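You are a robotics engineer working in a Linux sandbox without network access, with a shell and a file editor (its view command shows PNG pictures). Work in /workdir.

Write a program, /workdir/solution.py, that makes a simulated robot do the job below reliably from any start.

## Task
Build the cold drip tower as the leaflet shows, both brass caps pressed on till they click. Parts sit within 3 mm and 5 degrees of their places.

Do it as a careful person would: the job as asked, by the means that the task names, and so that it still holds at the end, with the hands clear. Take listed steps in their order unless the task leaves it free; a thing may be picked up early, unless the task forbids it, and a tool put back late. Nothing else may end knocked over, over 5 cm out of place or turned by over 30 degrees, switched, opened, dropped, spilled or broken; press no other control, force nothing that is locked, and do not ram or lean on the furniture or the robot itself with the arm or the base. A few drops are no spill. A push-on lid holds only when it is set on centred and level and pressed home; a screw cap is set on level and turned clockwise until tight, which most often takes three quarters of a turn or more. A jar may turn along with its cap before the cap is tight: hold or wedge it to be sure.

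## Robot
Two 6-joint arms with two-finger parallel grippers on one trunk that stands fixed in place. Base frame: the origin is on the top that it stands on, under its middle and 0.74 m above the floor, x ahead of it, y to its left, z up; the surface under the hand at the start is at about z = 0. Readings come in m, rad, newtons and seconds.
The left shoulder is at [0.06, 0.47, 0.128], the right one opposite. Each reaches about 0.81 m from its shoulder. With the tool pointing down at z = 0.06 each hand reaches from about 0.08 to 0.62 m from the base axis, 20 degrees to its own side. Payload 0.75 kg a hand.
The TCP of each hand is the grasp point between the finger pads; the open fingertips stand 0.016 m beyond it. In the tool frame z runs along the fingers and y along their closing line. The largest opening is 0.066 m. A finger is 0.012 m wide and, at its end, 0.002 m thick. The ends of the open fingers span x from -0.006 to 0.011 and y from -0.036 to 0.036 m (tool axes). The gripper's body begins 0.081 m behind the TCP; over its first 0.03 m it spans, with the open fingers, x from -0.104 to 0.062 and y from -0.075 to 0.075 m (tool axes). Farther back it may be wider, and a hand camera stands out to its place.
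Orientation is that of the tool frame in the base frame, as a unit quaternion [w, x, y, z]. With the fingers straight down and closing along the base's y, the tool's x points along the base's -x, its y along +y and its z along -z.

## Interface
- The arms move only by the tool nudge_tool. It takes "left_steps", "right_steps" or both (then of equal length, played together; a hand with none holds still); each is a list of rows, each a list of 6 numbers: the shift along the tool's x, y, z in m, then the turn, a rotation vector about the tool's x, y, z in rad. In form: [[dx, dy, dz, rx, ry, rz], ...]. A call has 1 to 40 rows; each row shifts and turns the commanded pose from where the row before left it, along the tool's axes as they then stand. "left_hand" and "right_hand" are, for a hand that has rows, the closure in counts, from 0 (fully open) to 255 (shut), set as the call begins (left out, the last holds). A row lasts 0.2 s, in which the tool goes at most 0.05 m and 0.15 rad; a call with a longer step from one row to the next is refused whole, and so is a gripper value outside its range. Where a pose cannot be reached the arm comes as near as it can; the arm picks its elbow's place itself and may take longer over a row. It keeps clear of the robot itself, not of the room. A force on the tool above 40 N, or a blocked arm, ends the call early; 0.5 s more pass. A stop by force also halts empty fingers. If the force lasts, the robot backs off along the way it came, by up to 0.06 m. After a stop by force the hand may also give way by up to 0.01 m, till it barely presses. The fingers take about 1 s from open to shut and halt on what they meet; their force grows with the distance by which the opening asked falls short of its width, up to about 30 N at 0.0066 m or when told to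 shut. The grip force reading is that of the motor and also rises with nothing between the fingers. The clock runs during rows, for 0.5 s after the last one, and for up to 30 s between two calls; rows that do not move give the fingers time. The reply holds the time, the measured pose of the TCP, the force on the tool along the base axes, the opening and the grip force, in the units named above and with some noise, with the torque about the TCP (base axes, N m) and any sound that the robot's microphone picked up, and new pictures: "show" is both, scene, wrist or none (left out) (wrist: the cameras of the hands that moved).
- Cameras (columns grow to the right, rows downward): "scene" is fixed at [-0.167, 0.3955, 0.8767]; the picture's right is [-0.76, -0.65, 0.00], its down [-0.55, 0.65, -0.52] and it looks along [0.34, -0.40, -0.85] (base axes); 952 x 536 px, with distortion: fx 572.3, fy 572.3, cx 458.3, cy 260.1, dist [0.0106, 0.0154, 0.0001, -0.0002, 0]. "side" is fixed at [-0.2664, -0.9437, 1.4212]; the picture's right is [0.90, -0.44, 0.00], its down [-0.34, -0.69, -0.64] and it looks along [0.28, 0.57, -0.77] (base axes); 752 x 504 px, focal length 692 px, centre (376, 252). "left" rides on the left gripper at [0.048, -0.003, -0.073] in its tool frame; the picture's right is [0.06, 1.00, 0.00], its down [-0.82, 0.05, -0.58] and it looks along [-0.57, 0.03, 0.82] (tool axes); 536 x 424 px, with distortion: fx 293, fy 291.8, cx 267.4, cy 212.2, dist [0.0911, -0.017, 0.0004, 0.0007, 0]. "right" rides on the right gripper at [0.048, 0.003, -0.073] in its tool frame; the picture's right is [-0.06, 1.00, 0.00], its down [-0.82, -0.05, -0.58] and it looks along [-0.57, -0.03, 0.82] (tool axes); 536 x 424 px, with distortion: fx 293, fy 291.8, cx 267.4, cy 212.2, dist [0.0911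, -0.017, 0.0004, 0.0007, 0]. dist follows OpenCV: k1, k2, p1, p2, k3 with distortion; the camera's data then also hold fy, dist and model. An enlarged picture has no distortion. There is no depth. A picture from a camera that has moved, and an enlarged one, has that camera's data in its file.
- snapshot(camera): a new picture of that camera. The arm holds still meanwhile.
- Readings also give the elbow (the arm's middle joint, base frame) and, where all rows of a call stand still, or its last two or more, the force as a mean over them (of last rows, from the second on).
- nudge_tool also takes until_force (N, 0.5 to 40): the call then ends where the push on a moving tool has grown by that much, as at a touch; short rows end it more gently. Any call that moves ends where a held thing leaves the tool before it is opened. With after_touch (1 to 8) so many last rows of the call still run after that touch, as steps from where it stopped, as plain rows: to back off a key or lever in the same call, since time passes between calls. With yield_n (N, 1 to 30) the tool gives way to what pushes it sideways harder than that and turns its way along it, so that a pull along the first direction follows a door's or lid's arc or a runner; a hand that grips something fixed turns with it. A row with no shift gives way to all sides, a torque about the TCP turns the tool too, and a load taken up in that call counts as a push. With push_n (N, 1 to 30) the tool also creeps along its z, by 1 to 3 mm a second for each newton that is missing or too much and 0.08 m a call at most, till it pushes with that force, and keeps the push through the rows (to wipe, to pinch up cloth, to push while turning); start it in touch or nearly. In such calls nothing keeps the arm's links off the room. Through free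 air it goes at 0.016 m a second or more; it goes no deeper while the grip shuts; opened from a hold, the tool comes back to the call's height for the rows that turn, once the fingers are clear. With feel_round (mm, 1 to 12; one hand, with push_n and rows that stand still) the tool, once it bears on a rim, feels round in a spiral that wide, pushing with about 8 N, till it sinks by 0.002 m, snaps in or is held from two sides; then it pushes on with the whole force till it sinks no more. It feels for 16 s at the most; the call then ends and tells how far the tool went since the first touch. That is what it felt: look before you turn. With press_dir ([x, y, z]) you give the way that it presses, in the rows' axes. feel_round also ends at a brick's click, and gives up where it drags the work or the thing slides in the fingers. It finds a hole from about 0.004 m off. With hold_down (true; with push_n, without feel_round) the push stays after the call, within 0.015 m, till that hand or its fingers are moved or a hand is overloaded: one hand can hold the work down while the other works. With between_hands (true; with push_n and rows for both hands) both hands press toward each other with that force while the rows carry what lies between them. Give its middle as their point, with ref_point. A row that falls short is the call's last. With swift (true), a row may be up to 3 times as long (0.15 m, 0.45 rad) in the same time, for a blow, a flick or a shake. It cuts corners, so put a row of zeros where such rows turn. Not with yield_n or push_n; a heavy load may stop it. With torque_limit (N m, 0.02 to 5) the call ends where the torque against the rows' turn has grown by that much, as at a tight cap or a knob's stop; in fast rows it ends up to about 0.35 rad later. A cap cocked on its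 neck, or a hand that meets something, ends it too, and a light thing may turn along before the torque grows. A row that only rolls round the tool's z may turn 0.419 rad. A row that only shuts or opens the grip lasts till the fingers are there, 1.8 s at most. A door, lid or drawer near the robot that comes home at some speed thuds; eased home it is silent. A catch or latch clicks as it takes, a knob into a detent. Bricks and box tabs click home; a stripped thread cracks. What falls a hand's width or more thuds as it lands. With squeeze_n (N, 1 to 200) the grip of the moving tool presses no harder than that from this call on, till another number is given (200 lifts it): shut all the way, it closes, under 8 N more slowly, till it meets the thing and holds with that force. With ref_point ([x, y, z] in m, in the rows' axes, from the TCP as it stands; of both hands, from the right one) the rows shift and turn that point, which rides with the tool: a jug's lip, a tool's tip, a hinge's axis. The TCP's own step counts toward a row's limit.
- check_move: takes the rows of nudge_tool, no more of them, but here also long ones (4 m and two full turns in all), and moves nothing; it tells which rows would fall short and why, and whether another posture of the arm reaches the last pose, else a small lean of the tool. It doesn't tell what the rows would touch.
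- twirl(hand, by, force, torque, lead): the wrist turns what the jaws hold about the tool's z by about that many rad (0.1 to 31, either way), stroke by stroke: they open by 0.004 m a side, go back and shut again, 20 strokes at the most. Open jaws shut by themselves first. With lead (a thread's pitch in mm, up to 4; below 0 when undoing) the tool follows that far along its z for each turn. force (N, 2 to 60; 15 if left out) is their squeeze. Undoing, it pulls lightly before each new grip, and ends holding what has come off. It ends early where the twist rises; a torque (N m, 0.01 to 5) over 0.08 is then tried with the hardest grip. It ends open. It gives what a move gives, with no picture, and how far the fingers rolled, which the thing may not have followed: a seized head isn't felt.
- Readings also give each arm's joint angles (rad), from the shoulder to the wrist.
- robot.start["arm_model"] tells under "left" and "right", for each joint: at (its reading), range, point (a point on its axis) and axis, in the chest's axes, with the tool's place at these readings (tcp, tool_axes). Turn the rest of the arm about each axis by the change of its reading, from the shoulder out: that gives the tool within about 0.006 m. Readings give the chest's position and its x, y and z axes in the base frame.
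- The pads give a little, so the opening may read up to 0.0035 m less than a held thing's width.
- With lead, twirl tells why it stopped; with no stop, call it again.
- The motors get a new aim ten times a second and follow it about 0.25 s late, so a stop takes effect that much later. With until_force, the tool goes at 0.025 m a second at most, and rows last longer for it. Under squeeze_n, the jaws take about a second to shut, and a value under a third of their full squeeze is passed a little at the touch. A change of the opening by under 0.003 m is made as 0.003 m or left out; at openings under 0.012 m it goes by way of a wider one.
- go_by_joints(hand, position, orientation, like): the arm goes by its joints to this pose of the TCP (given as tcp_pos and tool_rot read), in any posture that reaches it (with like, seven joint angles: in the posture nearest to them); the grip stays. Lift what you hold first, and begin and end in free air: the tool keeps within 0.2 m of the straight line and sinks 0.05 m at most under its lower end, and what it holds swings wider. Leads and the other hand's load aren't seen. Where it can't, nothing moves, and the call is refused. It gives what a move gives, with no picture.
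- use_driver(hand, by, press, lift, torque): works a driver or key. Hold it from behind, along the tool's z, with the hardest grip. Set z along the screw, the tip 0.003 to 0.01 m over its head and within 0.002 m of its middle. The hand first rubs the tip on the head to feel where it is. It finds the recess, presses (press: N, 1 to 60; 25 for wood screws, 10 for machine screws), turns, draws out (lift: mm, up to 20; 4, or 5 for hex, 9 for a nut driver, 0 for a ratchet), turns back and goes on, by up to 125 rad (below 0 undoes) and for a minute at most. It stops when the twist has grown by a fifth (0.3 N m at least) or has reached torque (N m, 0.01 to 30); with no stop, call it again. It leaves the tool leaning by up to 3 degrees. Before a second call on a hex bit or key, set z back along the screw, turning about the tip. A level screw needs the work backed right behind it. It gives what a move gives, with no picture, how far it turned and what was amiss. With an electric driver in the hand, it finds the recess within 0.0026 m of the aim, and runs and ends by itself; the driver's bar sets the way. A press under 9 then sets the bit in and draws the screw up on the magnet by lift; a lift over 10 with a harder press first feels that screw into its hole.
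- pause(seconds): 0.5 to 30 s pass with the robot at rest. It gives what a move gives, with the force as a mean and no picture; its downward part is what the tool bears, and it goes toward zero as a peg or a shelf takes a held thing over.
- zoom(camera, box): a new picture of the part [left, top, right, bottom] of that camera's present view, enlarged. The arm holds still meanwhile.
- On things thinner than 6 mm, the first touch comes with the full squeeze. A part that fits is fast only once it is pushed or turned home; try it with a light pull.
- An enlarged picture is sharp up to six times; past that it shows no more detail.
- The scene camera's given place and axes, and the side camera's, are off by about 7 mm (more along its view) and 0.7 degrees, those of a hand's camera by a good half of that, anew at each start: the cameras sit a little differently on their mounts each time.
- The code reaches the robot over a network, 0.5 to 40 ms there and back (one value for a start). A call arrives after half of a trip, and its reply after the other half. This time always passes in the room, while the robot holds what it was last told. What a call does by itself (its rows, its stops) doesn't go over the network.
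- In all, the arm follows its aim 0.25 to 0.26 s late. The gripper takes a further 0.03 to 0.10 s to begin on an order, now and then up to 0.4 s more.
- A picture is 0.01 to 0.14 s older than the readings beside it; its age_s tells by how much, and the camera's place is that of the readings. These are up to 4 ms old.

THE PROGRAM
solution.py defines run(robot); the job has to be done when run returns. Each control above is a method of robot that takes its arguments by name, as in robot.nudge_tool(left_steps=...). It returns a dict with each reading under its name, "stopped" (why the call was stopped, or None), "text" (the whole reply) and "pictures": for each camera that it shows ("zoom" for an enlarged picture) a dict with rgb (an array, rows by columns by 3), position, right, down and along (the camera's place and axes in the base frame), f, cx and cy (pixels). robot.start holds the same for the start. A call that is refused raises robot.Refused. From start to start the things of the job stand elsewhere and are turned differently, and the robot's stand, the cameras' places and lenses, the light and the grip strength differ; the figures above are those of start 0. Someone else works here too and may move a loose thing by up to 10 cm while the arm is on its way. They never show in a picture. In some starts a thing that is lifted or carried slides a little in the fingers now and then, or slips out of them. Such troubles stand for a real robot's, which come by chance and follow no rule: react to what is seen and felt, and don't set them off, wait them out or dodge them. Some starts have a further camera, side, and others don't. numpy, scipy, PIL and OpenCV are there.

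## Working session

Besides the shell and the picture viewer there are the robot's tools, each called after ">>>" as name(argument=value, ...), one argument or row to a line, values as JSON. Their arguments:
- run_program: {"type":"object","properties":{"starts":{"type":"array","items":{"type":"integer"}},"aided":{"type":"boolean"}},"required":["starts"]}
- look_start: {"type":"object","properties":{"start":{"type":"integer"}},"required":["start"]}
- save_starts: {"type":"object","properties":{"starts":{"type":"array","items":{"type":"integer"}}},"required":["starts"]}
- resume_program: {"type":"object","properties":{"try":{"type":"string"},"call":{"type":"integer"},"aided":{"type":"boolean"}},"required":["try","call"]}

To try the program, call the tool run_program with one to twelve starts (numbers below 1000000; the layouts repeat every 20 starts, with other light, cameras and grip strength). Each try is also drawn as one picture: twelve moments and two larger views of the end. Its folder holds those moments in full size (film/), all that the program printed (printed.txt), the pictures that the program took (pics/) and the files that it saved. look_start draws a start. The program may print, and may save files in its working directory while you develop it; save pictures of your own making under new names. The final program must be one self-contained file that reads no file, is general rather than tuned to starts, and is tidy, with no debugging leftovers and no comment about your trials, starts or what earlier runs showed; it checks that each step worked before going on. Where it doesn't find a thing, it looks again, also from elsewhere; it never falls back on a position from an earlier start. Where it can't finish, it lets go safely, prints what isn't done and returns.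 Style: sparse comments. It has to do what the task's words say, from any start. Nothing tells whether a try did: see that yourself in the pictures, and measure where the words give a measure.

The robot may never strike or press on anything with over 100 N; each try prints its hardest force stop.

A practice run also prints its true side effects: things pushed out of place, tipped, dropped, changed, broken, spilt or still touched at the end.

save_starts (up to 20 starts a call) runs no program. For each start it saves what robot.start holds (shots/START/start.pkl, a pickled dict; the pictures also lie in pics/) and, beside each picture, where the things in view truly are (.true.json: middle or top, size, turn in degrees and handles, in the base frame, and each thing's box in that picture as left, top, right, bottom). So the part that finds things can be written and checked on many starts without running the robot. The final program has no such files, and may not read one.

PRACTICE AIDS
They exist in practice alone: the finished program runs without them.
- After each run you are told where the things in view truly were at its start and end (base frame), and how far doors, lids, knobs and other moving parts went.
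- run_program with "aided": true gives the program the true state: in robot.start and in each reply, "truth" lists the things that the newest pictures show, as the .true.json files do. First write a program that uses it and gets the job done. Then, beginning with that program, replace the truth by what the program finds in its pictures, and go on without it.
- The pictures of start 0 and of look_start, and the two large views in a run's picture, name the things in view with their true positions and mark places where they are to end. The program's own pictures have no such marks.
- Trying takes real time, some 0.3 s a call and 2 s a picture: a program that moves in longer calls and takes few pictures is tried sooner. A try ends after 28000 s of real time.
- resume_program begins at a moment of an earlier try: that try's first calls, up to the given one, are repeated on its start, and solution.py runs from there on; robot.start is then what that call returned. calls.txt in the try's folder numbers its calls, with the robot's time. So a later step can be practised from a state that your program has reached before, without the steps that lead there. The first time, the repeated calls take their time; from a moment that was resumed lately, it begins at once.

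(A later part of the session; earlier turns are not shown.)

```bash
cd /workdir; ls; ls dev runs; cat dev/kin.py; cat dev/e4.py
```

```text
dev
pics
runs
shots
solution.py
start0
v
dev:
e1.py
e2.py
e3.py
e4.py
kin.py
t1.py
t10.py
t11.py
t12.py
t13.py
t2.py
t3.py
t4.py
t5.py
t6.py
t7.py
t8.py
t9.py
vis0.py

runs:
002_start7
003_start11
003_start3
003_start5
003_start7
004_start3
004_start7
005_start10
005_start17
005_start7
005_start9
006_start17
006_start7
007_start10
007_start7
import numpy as np, cv2, pickle, time
from scipy.spatial.transform import Rotation as Rot

def rotv(v): return Rot.from_rotvec(v).as_matrix()
def logv(R): return Rot.from_matrix(R).as_rotvec()
def Rq(q): return Rot.from_quat([q[1],q[2],q[3],q[0]]).as_matrix()
def Rx(a): c,s=np.cos(a),np.sin(a); return np.array([[1,0,0],[0,c,-s],[0,s,c]])
def Ry(a): c,s=np.cos(a),np.sin(a); return np.array([[c,0,s],[0,1,0],[-s,0,c]])
def Rz(a): c,s=np.cos(a),np.sin(a); return np.array([[c,-s,0],[s,c,0],[0,0,1]])
def pose(R,p):
    T=np.eye(4);T[:3,:3]=R;T[:3,3]=p;return T
def inv(T): return pose(T[:3,:3].T,-T[:3,:3].T@T[:3,3])
SIGN={'left':-1,'right':1}
LT=0.1997
def fk(hand,q):
    s=SIGN[hand]
    R=Rz(s*q[0])@Ry(q[1]); p=np.array([0.06,-s*0.47,0.128])+R@[0.06,0,0.3]
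    R=R@Ry(q[2]); p=p+R@[0,0,0.3]
    R=R@Rz(s*q[3])@Ry(q[4])@Rz(s*q[5])
    return pose(R,p+R@[0,0,LT])
def ik(hand,T):
    s=SIGN[hand]
    w=T[:3,3]-T[:3,2]*LT-[0.06,-s*0.47,0.128]
    az=np.arctan2(w[1],w[0]); r=np.hypot(w[0],w[1]); d=np.linalg.norm(w)
    a=np.hypot(.06,.3);b=.3;off=np.arctan2(.06,.3)
    c=(d*d-a*a-b*b)/(2*a*b)
    if abs(c)>1: return None
    e=np.arccos(c)
    q1=np.arctan2(r,w[2])-np.arctan2(b*np.sin(e),a+b*c)-off
    q2=e+off
    M=(Rz(az)@Ry(q1+q2)).T@T[:3,:3]
    q4=np.arccos(np.clip(M[2,2],-1,1)); q3=np.arctan2(M[1,2],M[0,2]); q5=np.arctan2(M[2,1],-M[2,0])
    return np.array([s*az,q1,q2,s*q3,q4,s*q5])
def joints(r,hand): return np.delete(np.array(r[hand+'_joint angles']),2)
def tcp(r,hand): return pose(Rq(r[hand+'_tool_rot']),r[hand+'_tcp_pos'])
def tool(p,az,tilt):
    return pose(Rz(az)@Ry(np.pi-tilt),p)
def rows_of(Ts):
    out=[]
    for A,B in zip(Ts[:-1],Ts[1:]):
        D=inv(A)@B
        out.append([float(x) for x in np.r_[D[:3,3],logv(D[:3,:3])]])
    return out
def joint_path(hand,q0,q1,step=0.04,turn=0.13):
    n=1
    while True:
        Ts=[fk(hand,q0+(q1-q0)*t) for t in np.linspace(0,1,n+1)]
        R=np.array(rows_of(Ts))
        m=max(np.linalg.norm(R[:,:3],axis=1).max()/step,np.linalg.norm(R[:,3:],axis=1).max()/turn)
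        if m<=1: return Ts
        n=max(n+1,int(n*m))
def line_path(A,B,step=0.04,turn=0.13):
    rv=logv(A[:3,:3].T@B[:3,:3]);d=B[:3,3]-A[:3,3]
    n=int(max(np.linalg.norm(d)/step,np.linalg.norm(rv)/turn))+1
    return [pose(A[:3,:3]@rotv(rv*t),A[:3,3]+d*t) for t in np.linspace(0,1,n+1)]
def run(robot):
    r=robot.start
    cmd={h:tcp(r,h) for h in SIGN}
    def move(h,T,**kw):
        rows=rows_of(joint_path(h,ik(h,cmd[h]),ik(h,T)))
        for k in range(0,len(rows),40):
            r=robot.nudge_tool(**{h+'_steps':rows[k:k+40]},**(kw if k+40>=len(rows) else {}))
        cmd[h]=T
        if 'reach' in r['text'] or r['stopped']:
            print(h,r['stopped'],[l for l in r['text'].split('\n') if 'reach' in l])
        return r
    def sync(h,T):
        q=Rot.from_matrix(T[:3,:3]).as_quat()
        r=robot.go_by_joints(hand=h,position=[float(x) for x in T[:3,3]],orientation=[float(x) for x in np.roll(q,1)])
        cmd[h]=T
        return r
    out=[]
    move('right',tool([0.35,-0.68,0.25],-0.7,0))
    h='left'
    for name,T in (('far',tool([0.3,0.0,0.2],-1.1,0.55)),('near',tool([0.25,0.3,0.2],-0.3,0.4))):
        move(h,T); t=robot.pause(seconds=0.5)['clock']; r=sync(h,T); out.append(('sync',ik(h,T),r,t))
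        q=ik(h,T)
        for sg,n in ((1,10),(-1,20),(1,16)):
            for k in range(n):
                q=q+sg*0.004*np.array([1,1,-1,1,1,1]); r=move(h,fk(h,q)); out.append((name,q,r))
        for k in range(3):
            r=robot.pause(seconds=2); out.append((name,q,r))
    T=tool([0.13,0.12,0.2],-1.3,0.55); move(h,T,left_hand=255); sync(h,T)
    for z in [0.06]+list(np.arange(0.03,-0.05,-0.005)):
        T=tool([0.13,0.12,z],-1.3,0.55); r=move(h,T); out.append(('press',ik(h,T),r))
        if r['stopped']: break
    T=tool([0.13,0.12,0.03],-1.3,0.55);move(h,T)
    for f in (5,10,20):
        r=robot.nudge_tool(left_steps=[[0]*6]*10,push_n=f,press_dir=[float(x) for x in -T[2,:3]]); out.append(('push',ik(h,T),r))
        r=robot.nudge_tool(left_steps=[[0]*6]*3); out.append(('after',ik(h,T),r))
    pickle.dump(out,open('data.pkl','wb'))
```

```bash
cd /workdir; cat dev/vis0.py; cat dev/t6.py; cat dev/t7.py
```

```text
from kin import *
MM=1e-3
class Shape:
    def __init__(self,clear=False):
        self.rings,self.walls,self.lines,self.rods,self.slabs=[],[],[],[],[]
        self.clear=clear
    def turned(self,profile,x=0,bore=0):
        P=np.array(profile,float)*MM; x*=MM
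        self.rings+=[(x,r,z) for r,z in P]
        for (r0,z0),(r1,z1) in zip(P[:-1],P[1:]):
            if z1>z0:
                if z1-z0>3*MM: self.walls.append((x,r0,z0,r1,z1))
                self.rods.append((x,min(r0,r1),z0,z1,1))
                if bore: self.rods.append((x,bore*MM,z0,z1,-1))
        if bore: self.rings+=[(x,bore*MM,P[0,1]),(x,bore*MM,P[-1,1])]
        return self
    def slab(self,hx,hy,z0,z1,holes=()):
        hx,hy,z0,z1=hx*MM,hy*MM,z0*MM,z1*MM
        self.slabs.append((hx,hy,z0,z1))
        C=[(hx,hy),(-hx,hy),(-hx,-hy),(hx,-hy)]
        for a,b in zip(C,C[1:]+C[:1]):
            self.lines+=[(a+(z,),b+(z,)) for z in (z0,z1)]+[(a+(z0,),a+(z1,))]
        self.lines=list(dict.fromkeys(self.lines))
        for x,r in holes:
            self.rings+=[(x*MM,r*MM,z0),(x*MM,r*MM,z1)]
            self.rods.append((x*MM,r*MM,z0,z1,-1))
        return self
    def outline(self,eye,step):
        X,D,I=[],[],[]
        for k,(x,r,z) in enumerate(self.rings):
            n=max(8,int(2*np.pi*r/step)); a=(np.arange(n)+.5)*2*np.pi/n
            c,s=np.cos(a),np.sin(a)
            X.append(np.c_[x+r*c,r*s,np.full(n,z)]);D.append(np.c_[-s,c,0*s]);I.append(np.full(n,k))
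        segs=[(np.array(a),np.array(b),100+k) for k,(a,b) in enumerate(self.lines)]
        for k,(x,r0,z0,r1,z1) in enumerate(self.walls):
            d=np.hypot(eye[0]-x,eye[1]); r=r0+(r1-r0)*(eye[2]-z0)/(z1-z0)
            if abs(r)<0.97*d:
                for a in np.arctan2(eye[1],eye[0]-x)+np.array([1,-1])*np.arccos(r/d):
                    segs.append((np.array([x+r0*np.cos(a),r0*np.sin(a),z0]),np.array([x+r1*np.cos(a),r1*np.sin(a),z1]),200+k))
        for a,b,k in segs:
            L=np.linalg.norm(b-a); n=max(1,int(L/step)); t=(np.arange(n)+.5)/n
            X.append(a+t[:,None]*(b-a));D.append(np.tile((b-a)/L,(n,1)));I.append(np.full(n,k))
        return np.vstack(X),np.vstack(D),np.concatenate(I)
    def depth(self,eye,X):
        V=X-eye; V=np.where(abs(V)<1e-9,1e-9,V); tot=np.zeros(len(X)); e=0.15*MM
        def span(k,lo,hi):
            a,b=(lo-eye[k])/V[:,k],(hi-eye[k])/V[:,k]
            return np.minimum(a,b),np.maximum(a,b)
        for hx,hy,z0,z1 in self.slabs:
            S=[span(0,e-hx,hx-e),span(1,e-hy,hy-e),span(2,z0+e,z1-e)]
            tot+=np.maximum(0,np.minimum(1,np.min([s[1] for s in S],0))-np.maximum(0,np.max([s[0] for s in S],0)))
        A=V[:,0]**2+V[:,1]**2
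        for x,r,z0,z1,sg in self.rods:
            m=-(V[:,0]*(eye[0]-x)+V[:,1]*eye[1])/A
            h=np.sqrt(np.maximum(0,m*m-((eye[0]-x)**2+eye[1]**2-(r-sg*e)**2)/A))
            a,b=span(2,z0+e,z1-e)
            tot+=sg*np.maximum(0,np.minimum(np.minimum(b,m+h),1)-np.maximum(np.maximum(a,m-h),0))
        return tot*np.linalg.norm(V,axis=1)
def pin(z,h): return [(4,z),(4,z+h-1.8),(2.2,z+h)]
def lid(r,plug,hole): return Shape().turned([(plug,0),(plug,6),(r,6),(r,12.5),(r-1.5,14)],bore=hole)
SH={
 'base':Shape().slab(100,50,0,12).slab(100,50,12,18,[(0,28.75)]).turned(pin(18,15),72).turned(pin(18,15),-72),
 'deck':Shape().slab(88,28,0,10,[(0,18.7),(72,4.6),(-72,4.6)]),
 'dark':Shape().turned([(11,0),(11,84)]+pin(84,23)),
 'pale':Shape().turned([(11,0),(11,70)]+pin(70,23)),
 'white':lid(23,18,7),'black':lid(24,20.5,5.5),'blue':lid(29,25,8),
 'cap':Shape().turned([(10,0),(10,16),(5,22)]),
 'plunger':Shape().turned([(20.5,0),(20.5,3)]+pin(3,51)),
 'needle':Shape().turned([(3.5,0),(3.5,8),(12,8),(12,12),(3,12),(3,68),(6.5,68),(6.5,80.2),(4.7,82)]),
 'carafe':Shape(True).turned([(28,0),(28,42),(22,53),(22,60)]),
 'amber':Shape(True).turned([(18,0),(18,10),(24,10),(24,54)]),
 'glass':Shape(True).turned([(18,0),(18,10),(21,10),(29,22),(29,60)]),
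}
NAME={'drip tower base':'base','long dark post':'dark','short pale post':'pale','wooden deck':'deck','glass carafe':'carafe','white carafe lid':'white','amber coffee chamber':'amber','filter plunger':'plunger','black chamber lid':'black','blue water glass':'glass','drip needle':'needle','blue lid':'blue','brass cap':'cap'}
def apply(T,X): return X@T[:3,:3].T+T[:3,3]
def twist(v): return pose(rotv(v[3:]),v[:3])
class View:
    def __init__(self,P,mask=None):
        rgb=P['rgb']; self.f=P['f']; self.c=np.array([P['cx'],P['cy']])
        ok=np.full(rgb.shape[:2],255,np.uint8) if mask is None else mask
        if 'dist' in P:
            K=np.array([[P['f'],0,P['cx']],[0,P['fy'],P['cy']],[0,0,1]]); K2=K.copy();K2[1,1]=P['f']
            m=cv2.initUndistortRectifyMap(K,np.array(P['dist'],float),None,K2,rgb.shape[1::-1],cv2.CV_32FC1)
            rgb=cv2.remap(rgb,*m,cv2.INTER_CUBIC); ok=cv2.remap(ok,*m,cv2.INTER_NEAREST)
        self.ok=cv2.erode(ok,np.ones((7,7),np.uint8),borderType=cv2.BORDER_CONSTANT,borderValue=0)>0
        self.rgb=rgb
        R=np.c_[P['right'],P['down'],P['along']]
        self.read=pose(Rot.from_matrix(R).as_matrix(),P['position']); self.T=self.read.copy()
        L=np.log(cv2.GaussianBlur(rgb.astype(np.float32),(0,0),0.8)+25)
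        L=L@np.array([[.33,.34,.33],[1.2,-1.2,0],[.4,.4,-.8]],np.float32).T
        self.gx=cv2.Sobel(L,cv2.CV_32F,1,0,scale=1/8); self.gy=cv2.Sobel(L,cv2.CV_32F,0,1,scale=1/8)
    def px(self,Xc): return Xc[...,:2]/np.maximum(Xc[...,2:],1e-3)*self.f+self.c
    def valid(self,u):
        h,w=self.ok.shape; i=np.round(u).astype(int)
        return self.ok[np.clip(i[...,1],0,h-1),np.clip(i[...,0],0,w-1)]
    def edge(self,u,n):
        m=u.astype(np.float32)
        gx=cv2.remap(self.gx,m,None,cv2.INTER_LINEAR);gy=cv2.remap(self.gy,m,None,cv2.INTER_LINEAR)
        a=np.linalg.norm(gx*n[...,:1]+gy*n[...,1:],axis=-1);b=np.linalg.norm(gx*n[...,1:]-gy*n[...,:1],axis=-1)
        return np.maximum(a-b,0)*self.valid(u)
def samples(view,C,sh,T,others,gap=5):
    eye=apply(inv(T),C[:3,3])
    X,D,I=sh.outline(eye,gap*np.linalg.norm(eye)/view.f)
    M=inv(C)@T; Xc=apply(M,X)
    k=(Xc[:,2]>0.02)&view.valid(view.px(Xc))
    X,D,I=X[k],D[k],I[k]
    if not sh.clear and len(X):
        k=sh.depth(eye,X)<0.4*MM; X,D,I=X[k],D[k],I[k]
    for s2,T2 in others:
        if T2 is T or s2.clear or not len(X): continue
        k=s2.depth(apply(inv(T2),C[:3,3]),apply(inv(T2)@T,X))<0.4*MM; X,D,I=X[k],D[k],I[k]
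    Xc=apply(M,X); u=view.px(Xc); t=view.px(Xc+D@M[:3,:3].T*1e-4)-u
    t/=np.linalg.norm(t,axis=1,keepdims=True)+1e-12
    return X,u,np.c_[-t[:,1],t[:,0]],I
def peaks(view,u,n,reach):
    s=np.arange(-reach,reach+.01,0.5); t=np.c_[n[:,1],-n[:,0]]
    U=u[:,None]+s[None,:,None]*n[:,None]
    g=sum(view.edge(U+k*t[:,None],n[:,None]) for k in (-1.5,0,1.5))/3
    a,b,c=g[:,:-2],g[:,1:-1],g[:,2:]
    top=(b>a)&(b>=c)&(a>0)&(c>0)
    off=s[1:-1]+0.25*(a-c)/np.minimum(a-2*b+c,-1e-9)
    w=np.where(top,b,0)
    k=np.argsort(-w,axis=1)[:,:3]
    return np.take_along_axis(np.where(top,off,0),k,1),np.take_along_axis(w,k,1)
def draw(view,C,scene,scale=2):
    im=cv2.resize(np.ascontiguousarray(view.rgb[:,:,::-1]),None,fx=scale,fy=scale,interpolation=cv2.INTER_CUBIC)
    im=(255*(im/255.)**0.75).astype(np.uint8)
    for sh,T in scene:
        X,u,n,I=samples(view,C,sh,T,scene,4)
        for p in (u+.5)*scale-.5: cv2.circle(im,(int(round(p[0]*8)),int(round(p[1]*8))),5,(0,255,0),-1,cv2.LINE_AA,3)
    return im
def truth_pose(t):
    return pose(Rz(np.radians(t['yaw'])),np.r_[t['centre'][:2],t['foot_top_z'][0]])
from vis0 import *
import sys
def jac(view,Xc,n):
    z=Xc[:,2]; g=np.c_[n[:,0]/z,n[:,1]/z,-(n[:,0]*Xc[:,0]+n[:,1]*Xc[:,1])/z**2]*view.f
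    return g
def coarse(view,scene,C):
    S=[(apply(inv(C)@T,X),n) for sh,T in scene for X,u,n,I in [samples(view,C,sh,T,scene,9)]]
    Xc=np.vstack([s[0] for s in S]);n=np.vstack([s[1] for s in S])
    if len(Xc)<60: return None
    # oriented, blurred edge maps
    maps=[]
    for a in np.arange(8)*np.pi/8:
        c,s=np.cos(a),np.sin(a)
        g=np.maximum(np.linalg.norm(view.gx*c+view.gy*s,axis=-1)-1.5*np.linalg.norm(view.gx*s-view.gy*c,axis=-1),0)*view.ok
        g=np.minimum(g/0.05,1).astype(np.float32)
        maps.append(cv2.GaussianBlur(cv2.dilate(g,np.ones((3,3))),(0,0),1.5)-cv2.GaussianBlur(g,(0,0),10))
    maps=np.array(maps); b=np.round(np.arctan2(n[:,1],n[:,0])/(np.pi/8)).astype(int)%8
    sel=np.random.default_rng(0).permutation(len(Xc))[:300]; Xc,b=Xc[sel],b[sel]
    G=np.stack(np.meshgrid(np.arange(-.17,.171,.01),np.arange(-.17,.171,.01),np.arange(-.12,.121,.02)),-1).reshape(-1,3)
    U=np.round(view.px(np.einsum('gij,nj->gni',rotv(G),Xc))).astype(int)
    sc=maps[b,np.clip(U[...,1],0,423),np.clip(U[...,0],0,535)].mean(1)
    return C@pose(rotv(G[sc.argmax()]).T,[0,0,0])
def refine(view,scene,C,sched=((8,4),(6,2.5),(4,1.5),(3,1),(2,.7))):
    for reach,sig in sched:
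        S=[(apply(T,X),u,n) for sh,T in scene for X,u,n,I in [samples(view,C,sh,T,scene)]]
        W,u,n=[np.vstack([s[k] for s in S]) for k in range(3)]
        if len(W)<30: return C,0,0,None
        off,w=peaks(view,u,n,reach); w=np.minimum(w/0.04,1)**2
        for it in range(5):
            Xc=apply(inv(C),W); e=off-((view.px(Xc)-u)*n).sum(1)[:,None]
            p=w*np.exp(-.5*(e/sig)**2); p=p/(p.sum(1,keepdims=True)+0.15)
            g=jac(view,Xc,n); J=-np.c_[g,np.cross(Xc,g)]
            H=J.T@(J*p.sum(1)[:,None])
            C=C@twist(np.linalg.solve(H+np.eye(6)*1e2,J.T@(p*e).sum(1)))
    return C,p.sum()/len(p),len(p),H
if __name__=='__main__':
  for run in sys.argv[1:]:
    s,D=pickle.load(open(f'../runs/{run}/data.pkl','rb'))
    scene=[(SH[NAME[t['name']]],truth_pose(t)) for t in s['truth'] if not t['tilt'] and NAME[t['name']] not in('carafe','amber','glass')]
    out=[];ims=[]
    for h in SIGN:
        st=np.array([d[2]['pictures'][h]['rgb'].max(2) for d in D if d[0]==h])
        dark=(np.percentile(st,85,axis=0)<75).astype(np.uint8)
        m=np.zeros_like(dark)
        for half in (slice(0,268),slice(268,536)):
            d=np.zeros_like(dark); d[120:,half]=dark[120:,half]
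            cv2.fillConvexPoly(m,cv2.convexHull(max(cv2.findContours(d,0,1)[0],key=cv2.contourArea)),1)
        mask=((1-m)*255).astype(np.uint8)
        for k,(hh,T,r) in enumerate(D):
            if hh!=h: continue
            v=View(r['pictures'][h],mask)
            C=coarse(v,scene,v.read)
            if C is None: continue
            C,q,n,H=refine(v,scene,C)
            E=inv(v.read)@C
            out.append((k,h,C,q,n,H))
            if len(sys.argv)==2: print(k,h,round(q,2),n,np.round(E[:3,3]*1e3,1),np.round(np.degrees(logv(E[:3,:3])),2))
            cv2.imwrite(f'../v/f{k}.png',draw(v,C,scene))
    pickle.dump(out,open(f'../runs/{run}/fit.pkl','wb'))
from vis0 import *
from scipy.optimize import least_squares
np.set_printoptions(linewidth=200,suppress=True,precision=2)
def cam_nom(h):
    s=-SIGN[h]
    R=Rot.from_matrix(np.c_[[s*0.06,1,0.001],[-.817,s*.049,-.575],[-.574,s*.035,.818]]).as_matrix()
    return pose(R,[0.048,-s*0.003,-0.073])
def feats(h,q):
    s=SIGN[h]
    f=np.zeros((6,5))
    T=fk(h,q)
    R1=Rz(s*q[0])@Ry(q[1]); R2=R1@Ry(q[2]); R3=R2@Rz(s*q[3])
    up=(R1@[0.06,0,0.3]); fo=R2[:,2]*0.3; to=T[:3,2]*0.1
    y=R1[:,1]; g=np.array([0,0,-1.])
    tq=lambda ax,r: ax@np.cross(r,g)
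    return [tq(y,up),tq(y,fo),tq(y,to),tq(R2[:,2]*s,to),tq(R3[:,1],to)]
for run in ('005_start17','005_start7','005_start10','005_start9'):
    s,D=pickle.load(open(f'../runs/{run}/data.pkl','rb'))
    F=pickle.load(open(f'../runs/{run}/fit.pkl','rb'))
    for h in SIGN:
        L=[f for f in F if f[1]==h and f[3]>0.55]
        P=s['pictures'][h]
        M=[]
        for k,_,C,_,_,_ in L:
            P=D[k][2]['pictures'][h]; Cr=pose(Rot.from_matrix(np.c_[P['right'],P['down'],P['along']]).as_matrix(),P['position'])
            M.append(inv(tcp(D[k][2],h))@Cr)
        M=np.array(M); Mm=pose(Rot.from_matrix(M[:,:3,:3]).mean().as_matrix(),M[:,:3,3].mean(0))
        E=inv(cam_nom(h))@Mm
        print(run,h,len(L),'given mount',E[:3,3]*1e3,np.degrees(logv(E[:3,:3])),'sd',M[:,:3,3].std(0)*1e3)
        Q=[]
        for k,_,C,_,_,_ in L:
            P=D[k][2]['pictures'][h]; Cr=pose(Rot.from_matrix(np.c_[P['right'],P['down'],P['along']]).as_matrix(),P['position'])
            Q.append(ik(h,Cr@inv(Mm)))
        def res(x,mode):
            out=[]
            for q,(k,_,C,_,_,_) in zip(Q,L):
                f=feats(h,q); dq=x[:6].copy()
                if mode>0:
                    dq[1]+=x[18]*f[0]+x[19]*f[1]+x[20]*f[2]; dq[2]+=x[21]*f[1]+x[22]*f[2]; dq[3]+=x[23]*f[3]; dq[4]+=x[24]*f[4]
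                T=fk(h,q+dq)@Mm@twist(x[6:12])
                if mode>1: T=twist(x[12:18])@T
                E=inv(T)@C
                out.append(np.r_[E[:3,3]/1e-3,logv(E[:3,:3])/0.003])
            return np.r_[np.ravel(out),x*3]
        for mode in (0,1,2):
            r=least_squares(res,np.zeros(25),args=(mode,),loss='soft_l1')
            e=r.fun[:-25].reshape(-1,6)
            print(' mode',mode,'rms mm',np.median(abs(e[:,:3]),0)*1.48,'deg',np.median(abs(e[:,3:]),0)*1.48*0.172,'off',np.degrees(r.x[:6]),'mount',r.x[6:9]*1e3,np.degrees(r.x[9:12]), ('sag',r.x[18:]*100) if mode else '', (r.x[12:15]*1e3,np.degrees(r.x[15:18])) if mode>1 else '')
```

View /workdir/start0/pics/000_scene.png

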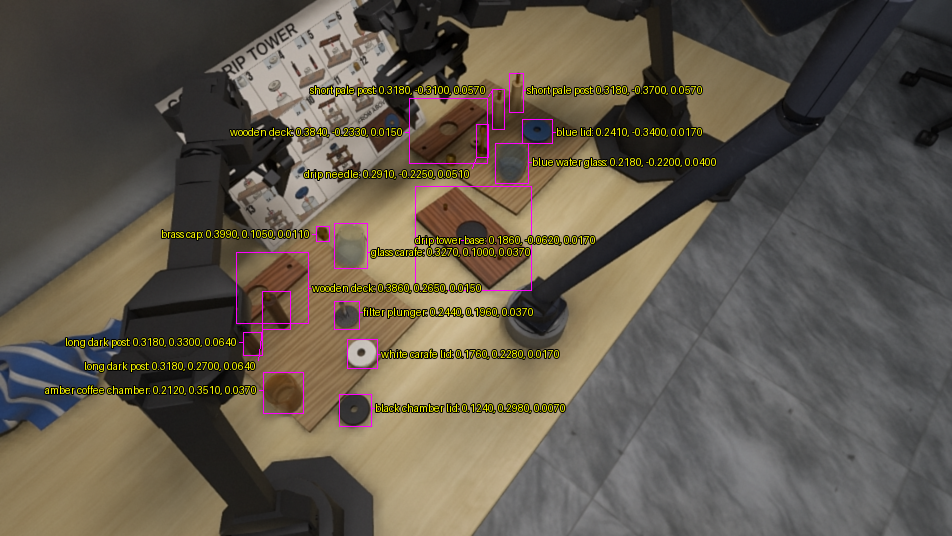

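```bash
cd /workdir; ls -t v | head -150 | tr '\n' ' '; ls runs/005_start7 runs/005_start7/pics | head -30; cat dev/t10.py; cat dev/t13.py; cat dev/e2.py
```

```text
b.png a.png f95.png f94.png f93.png f92.png f91.png f90.png f89.png f88.png f87.png f86.png f85.png f84.png f83.png f82.png f81.png f80.png f79.png f78.png f77.png f76.png f75.png f74.png f73.png f72.png f71.png f70.png f69.png f68.png f67.png f66.png f65.png f64.png f63.png f62.png f61.png f60.png f59.png f58.png f57.png f56.png f55.png f54.png f53.png f52.png f51.png f50.png f49.png f48.png f47.png f46.png f45.png f44.png f43.png f42.png f41.png f40.png f39.png f38.png f37.png f36.png f35.png f34.png f33.png f32.png f31.png f30.png f29.png f28.png f27.png f26.png f25.png f24.png f23.png f22.png f21.png f20.png f19.png f18.png f17.png f16.png f15.png f14.png f13.png f12.png f11.png f10.png f9.png f8.png f7.png f6.png f5.png f4.png f3.png f2.png f1.png f0.png b004_start7.png b004_start3.png z004_start7.png z004_start3.png m16.png m12.png m8.png m4.png m0.png runs/005_start7:
calls.txt
data.pkl
film
film.png
fit.pkl
pics
printed.txt
solution.py

runs/005_start7/pics:
000_left.json
000_left.png
000_right.json
000_right.png
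000_scene.json
000_scene.png
000_side.json
000_side.png
002_left.json
002_left.png
004_left.json
004_left.png
005_left.json
005_left.png
006_left.json
006_left.png
008_left.json
008_left.png
010_left.json
from vis0 import *
from scipy.optimize import least_squares
np.set_printoptions(linewidth=200,suppress=True,precision=2)
def cam_nom(h):
    s=-SIGN[h]
    R=Rot.from_matrix(np.c_[[s*0.06,1,0.001],[-.817,s*.049,-.575],[-.574,s*.035,.818]]).as_matrix()
    return pose(R,[0.048,-s*0.003,-0.073])
# model (mm): tip z, xa(+x), xb(-x), ya outer at tip, slopes
def segs(m,w):
    zt,xa,xb,ya,sxa,sya,sxb,syb,yb=m
    out=[]
    for s in (1,-1):
        A=np.array([xa,s*(w/2+ya),zt]);B=np.array([xb,s*(w/2+yb),zt]);A2=np.array([xa,s*(w/2+yb),zt])
        out+=[(A+np.array([sxa,s*sya,-1])*2,A+np.array([sxa,s*sya,-1])*45,24),(B+np.array([sxb,s*syb,-1])*2,B+np.array([sxb,s*syb,-1])*60,30),(A2*.85+B*.15,A2*.15+B*.85,8)]
    X=np.vstack([np.linspace(a,b,n) for a,b,n in out])*1e-3
    D=np.vstack([np.tile((b-a)/np.linalg.norm(b-a),(n,1)) for a,b,n in out])
    return X,D
sets=[]
for run in ('006_start7','006_start17'):
    s,D=pickle.load(open(f'../runs/{run}/data.pkl','rb'))
    for h in SIGN: sets.append((h,[(d[2]['pictures'][h],d[2][h+'_width']*1e3) for d in D if d[0]=='open' and d[1]<200]))
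for i in range(20):
    if i in (7,17): continue
    s=pickle.load(open(f'../shots/{i}/start.pkl','rb'))
    for h in SIGN: sets.append((h,[(s['pictures'][h],66.)]))
def mk(P):
    v=View(P); L=cv2.GaussianBlur(v.rgb.astype(np.float32),(0,0),0.8)/130
    v.gx=cv2.Sobel(L,cv2.CV_32F,1,0,scale=1/8); v.gy=cv2.Sobel(L,cv2.CV_32F,0,1,scale=1/8); v.L=L.mean(2); return v
sets=[(h,[(mk(P),w) for P,w in L]) for h,L in sets]
m=np.array([16,7.5,-2.3,1.5,0.25,0.28,-0.22,0.08,0.])
def proj(v,h,e,m,w):
    X,D=segs(m,w); M=inv(cam_nom(h)@twist(e)); Xc=apply(M,X); u=v.px(Xc); t=v.px(Xc+D@M[:3,:3].T*1e-4)-u; t/=np.linalg.norm(t,axis=1,keepdims=True)
    return u,np.c_[-t[:,1],t[:,0]]
E=[]
for h,L in sets:
    v,w=L[0]
    d=(v.L<0.4).astype(np.uint8)
    best=None
    G=np.stack(np.meshgrid(*[np.arange(-12,12.1,1.)]*3),-1).reshape(-1,3)*1e-3
    X,_=segs(m,w); u,n=proj(v,h,np.zeros(6),m,w); Xc=apply(inv(cam_nom(h)),X)
    k=Xc[:,2]>0.062
    U=v.px(Xc[None,k]-G[:,None]); gm=cv2.GaussianBlur(np.minimum(np.hypot(v.gx,v.gy).mean(2),0.08),(0,0),2)*cv2.dilate(cv2.erode((v.L<0.3).astype(np.uint8),np.ones((5,5))),np.ones((13,13)))
    U=np.round(U).astype(int); sc=gm[np.clip(U[...,1],0,423),np.clip(U[...,0],0,535)].mean(1)
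    E.append(np.r_[G[sc.argmax()],0,0,0])
E=np.array(E)
for reach,sig in ((14,4),(10,3),(6,1.5),(3,.7),(2,.5)):
    obs=[]
    for (h,L),e in zip(sets,E):
        o=[]
        for v,w in L:
            u,n=proj(v,h,e,m,w); off,ww=peaks(v,u,n,reach); k=ww[:,0]>0.04
            o.append((u+off[:,:1]*n,n,k))
        obs.append(o)
    def res(x):
        mm=x[:9]; EE=x[9:].reshape(-1,6)*1e-3; out=[]
        for (h,L),e,o in zip(sets,EE,obs):
            for (v,w),(p,n,k) in zip(L,o):
                u,_=proj(v,h,e,mm,w); r=((u-p)*n).sum(1)[k]/sig; out.append(r/(1+r*r)**.35*0.5)
        return np.r_[np.concatenate(out),(EE/[.003,.003,.005,.007,.007,.007]).ravel(),(mm[0]-16)/0.3]
    r=least_squares(res,np.r_[m,E.ravel()*1e3],max_nfev=6)
    m=r.x[:9];E=r.x[9:].reshape(-1,6)*1e-3
    print(m,np.median(abs(r.fun))*sig*2)
print(E[:4]*1e3);print(E.mean(0)*1e3,E.std(0)*1e3)
ims=[]
for (h,L),e in list(zip(sets,E))[:12:2]:
    v,w=L[min(len(L)-1,2)]; im=(255*(v.rgb[:,:,::-1]/255.)**.6).astype(np.uint8).copy()
    for p in proj(v,h,e,m,w)[0]: cv2.circle(im,(int(p[0]+.5),int(p[1]+.5)),1,(0,255,0),-1)
    ims.append(im)
cv2.imwrite('../v/a.png',np.vstack([np.hstack(ims[:3]),np.hstack(ims[3:])]))
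from vis0 import *
np.set_printoptions(linewidth=200,suppress=True,precision=1)
for run in ('007_start7','007_start10'):
  D=pickle.load(open(f'../runs/{run}/data.pkl','rb'))
  for i,d in enumerate(D):
    r=d[2]
    if d[0] in('far','near') and (i%3 or run[-1]=='0' and i%2): continue
    if run[-1]=='0' and d[0]=='press' and i%2: continue
    print(d[0],r['clock'],(d[1]-ik('left',tcp(r,'left')))*1e3,np.array(r['left_ft_force']),np.array(r['left_tcp_pos'])*1e3 if d[0] not in ('far','near') else '')
print(D[-2][2]['text'])
def run(robot):
    r=robot.start
    t0=time.time()
    truth=r['truth']
    rng=np.random.default_rng(int(abs(truth[0]['yaw'])))
    cmd={h:tcp(r,h) for h in SIGN}
    def move(h,T,**kw):
        rows=rows_of(joint_path(h,ik(h,cmd[h]),ik(h,T)))+[[0.]*6]
        for k in range(0,len(rows),40):
            r=robot.nudge_tool(**{h+'_steps':rows[k:k+40]},**(kw if k+40>=len(rows) else {}))
        cmd[h]=T
        if 'reach' in r['text'] or r['stopped']:
            cmd[h]=tcp(r,h)
        return r
    out=[]
    base=np.array(truth[0]['centre'])
    for h,o in (('left','right'),('right','left')):
        s=-SIGN[h]
        move(o,tool([0.3,-s*0.68,0.25],-s*0.7,0))
        sh=np.array([0.06,s*0.47,0])
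        n=0
        while n<36:
            tgt=base if rng.random()<0.55 else np.array([0.33,s*0.24,0])
            tgt=tgt+np.r_[rng.normal(0,0.025,2),0]
            az=np.arctan2(*(tgt-sh)[1::-1])+rng.uniform(-1.3,1.3)+(np.pi if rng.random()<0.15 else 0)
            tilt=rng.uniform(-0.4,0.7)
            T=tool([0,0,0],az,tilt)
            a=rng.uniform(0.25,0.65)
            T[:3,3]=tgt-T[:3,:3]@(np.array([0.048,0,-0.073])+rng.uniform(0.22,0.4)*np.array([-np.sin(a),0,np.cos(a)]))
            q=ik(h,T)
            if q is None or q[2]<0.5 or q[2]>2.7 or abs(q[5])>2.8 or q[4]>2.1 or q[4]<0.4 or abs(q[3])>1.5 or q[0]<-0.7 or q[0]>1.3: continue
            P=np.array([X[:3,3] for X in joint_path(h,ik(h,cmd[h]),q)])
            if P[:,2].min()<0.16 or P[:,0].max()>0.39 or np.hypot(P[:,0],P[:,1]).min()<0.2: continue
            r=move(h,T,show='wrist')
            out.append((h,T,r)); n+=1
            if n%6==0:
                j=(n//6-1)%6
                for sg in (1,-1):
                    q2=q.copy(); q2[j]+=sg*0.06
                    move(h,fk(h,q2)); r=move(h,T,show='wrist'); out.append((h,T,r))
    pickle.dump((robot.start,out),open('data.pkl','wb'))
    print('time',time.time()-t0)
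```

```bash
cd /workdir; ls runs/003_start7/pics runs/004_start7/pics runs/002_start7/pics | tr '\n' ' '; cat runs/007_start7/calls.txt | head -20; cat shots/3/pics/*scene.true.json | head -c 2500
```

```text
runs/002_start7/pics: 000_left.json 000_left.png 000_right.json 000_right.png 000_scene.json 000_scene.png 000_side.json 000_side.png 003_scene.json 003_scene.png 004_zoom.json 004_zoom.png 005_zoom.json 005_zoom.png 006_zoom.json 006_zoom.png 007_zoom.json 007_zoom.png 008_zoom.json 008_zoom.png 010_right.json 010_right.png 011_zoom.json 011_zoom.png  runs/003_start7/pics: 000_left.json 000_left.png 000_right.json 000_right.png 000_scene.json 000_scene.png 000_side.json 000_side.png 002_scene.json 002_scene.png  runs/004_start7/pics: 000_left.json 000_left.png 000_right.json 000_right.png 000_scene.json 000_scene.png 000_side.json 000_side.png 002_scene.json 002_scene.png 003_zoom.json 003_zoom.png 004_zoom.json 004_zoom.png 005_zoom.json 005_zoom.png 006_zoom.json 006_zoom.png 007_zoom.json 007_zoom.png 008_zoom.json 008_zoom.png 009_zoom.json 009_zoom.png 010_zoom.json 010_zoom.png 011_zoom.json 011_zoom.png 012_zoom.json 012_zoom.png 013_zoom.json 013_zoom.png 014_zoom.json 014_zoom.png 015_zoom.json 015_zoom.png 1 4.2 s nudge_tool
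2 6.7 s nudge_tool
3 7.7 s pause
4 8.4 s go_by_joints
5 9.2 s nudge_tool
6 10.0 s nudge_tool
7 10.7 s nudge_tool
8 11.4 s nudge_tool
9 12.1 s nudge_tool
10 12.8 s nudge_tool
11 13.5 s nudge_tool
12 14.2 s nudge_tool
13 15.0 s nudge_tool
14 15.7 s nudge_tool
15 16.4 s nudge_tool
16 17.1 s nudge_tool
17 17.8 s nudge_tool
18 18.6 s nudge_tool
19 19.3 s nudge_tool
20 20.0 s nudge_tool
{"time_s": 0.0, "things": [{"name": "drip tower base", "centre": [0.338, -0.024, 0.017], "size": [0.2, 0.1, 0.033], "yaw": -44.0, "tilt": 0, "foot_top_z": [0.0, 0.033], "box": [385, 230, 459, 314]}, {"name": "long dark post", "centre": [0.368, 0.33, 0.064], "size": [0.022, 0.022, 0.107], "yaw": -90.0, "tilt": 0, "foot_top_z": [0.01, 0.117], "box": [214, 320, 243, 390]}, {"name": "short pale post", "centre": [0.368, -0.31, 0.057], "size": [0.022, 0.022, 0.093], "yaw": -90.0, "tilt": 0, "foot_top_z": [0.01, 0.103], "box": [497, 150, 509, 198]}, {"name": "wooden deck", "centre": [0.436, 0.265, 0.015], "size": [0.176, 0.056, 0.01], "yaw": -90.0, "tilt": 0, "foot_top_z": [0.01, 0.02], "box": [175, 312, 253, 381]}, {"name": "long dark post", "centre": [0.368, 0.27, 0.064], "size": [0.022, 0.022, 0.107], "yaw": -90.0, "tilt": 0, "foot_top_z": [0.01, 0.117]}, {"name": "short pale post", "centre": [0.368, -0.37, 0.057], "size": [0.022, 0.022, 0.093], "yaw": -90.0, "tilt": 0, "foot_top_z": [0.01, 0.103], "box": [514, 140, 528, 186]}, {"name": "wooden deck", "centre": [0.474, -0.383, 0.014], "size": [0.176, 0.056, 0.01], "yaw": -60.0, "tilt": 7, "foot_top_z": [0.0, 0.029], "box": [461, 146, 497, 184]}, {"name": "glass carafe", "centre": [0.337, 0.146, 0.04], "size": [0.056, 0.056, 0.06], "yaw": 26.0, "tilt": 0, "foot_top_z": [0.01, 0.07], "box": [326, 281, 367, 334]}, {"name": "white carafe lid", "centre":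 [0.253, 0.17, 0.017], "size": [0.046, 0.046, 0.014], "yaw": -90.0, "tilt": 0, "foot_top_z": [0.01, 0.024], "box": [362, 336, 395, 362]}, {"name": "amber coffee chamber", "centre": [0.303, 0.43, 0.024], "size": [0.048, 0.048, 0.054], "yaw": 1.0, "tilt": 90, "foot_top_z": [-0.01, 0.057], "box": [167, 419, 229, 477]}, {"name": "filter plunger", "centre": [0.293, 0.245, 0.037], "size": [0.041, 0.041, 0.054], "yaw": -90.0, "tilt": 0, "foot_top_z": [0.01, 0.064], "box": [309, 340, 335, 381]}, {"name": "black chamber lid", "centre": [0.182, 0.236, 0.009], "size": [0.048, 0.048, 0.014], "yaw": -118.0, "tilt": 6, "foot_top_z": [-0.001, 0.019], "box": [367, 387, 404, 419]}, {"name": "blue water glass", "centre": [0.163, -0.144, 0.03], "size": [0.058, 0.058, 0.06], "yaw": 116.0, "tilt": 0, "foot_top_z": [0.0, 0.06], "box": [532, 237, 570, 283]}, {"name": "drip needle", "centre": [0.261, -0.411, 0.041], "size": [0.024, 0.024, 0.082], "yaw": -54.0, "tilt": 0, "foot_top_z": [0.0, 0.082], "box": [571, 156, 584, 194]}, {"name": "blue lid", "centre": [0.296, -0.224, 0.017], "size":
```

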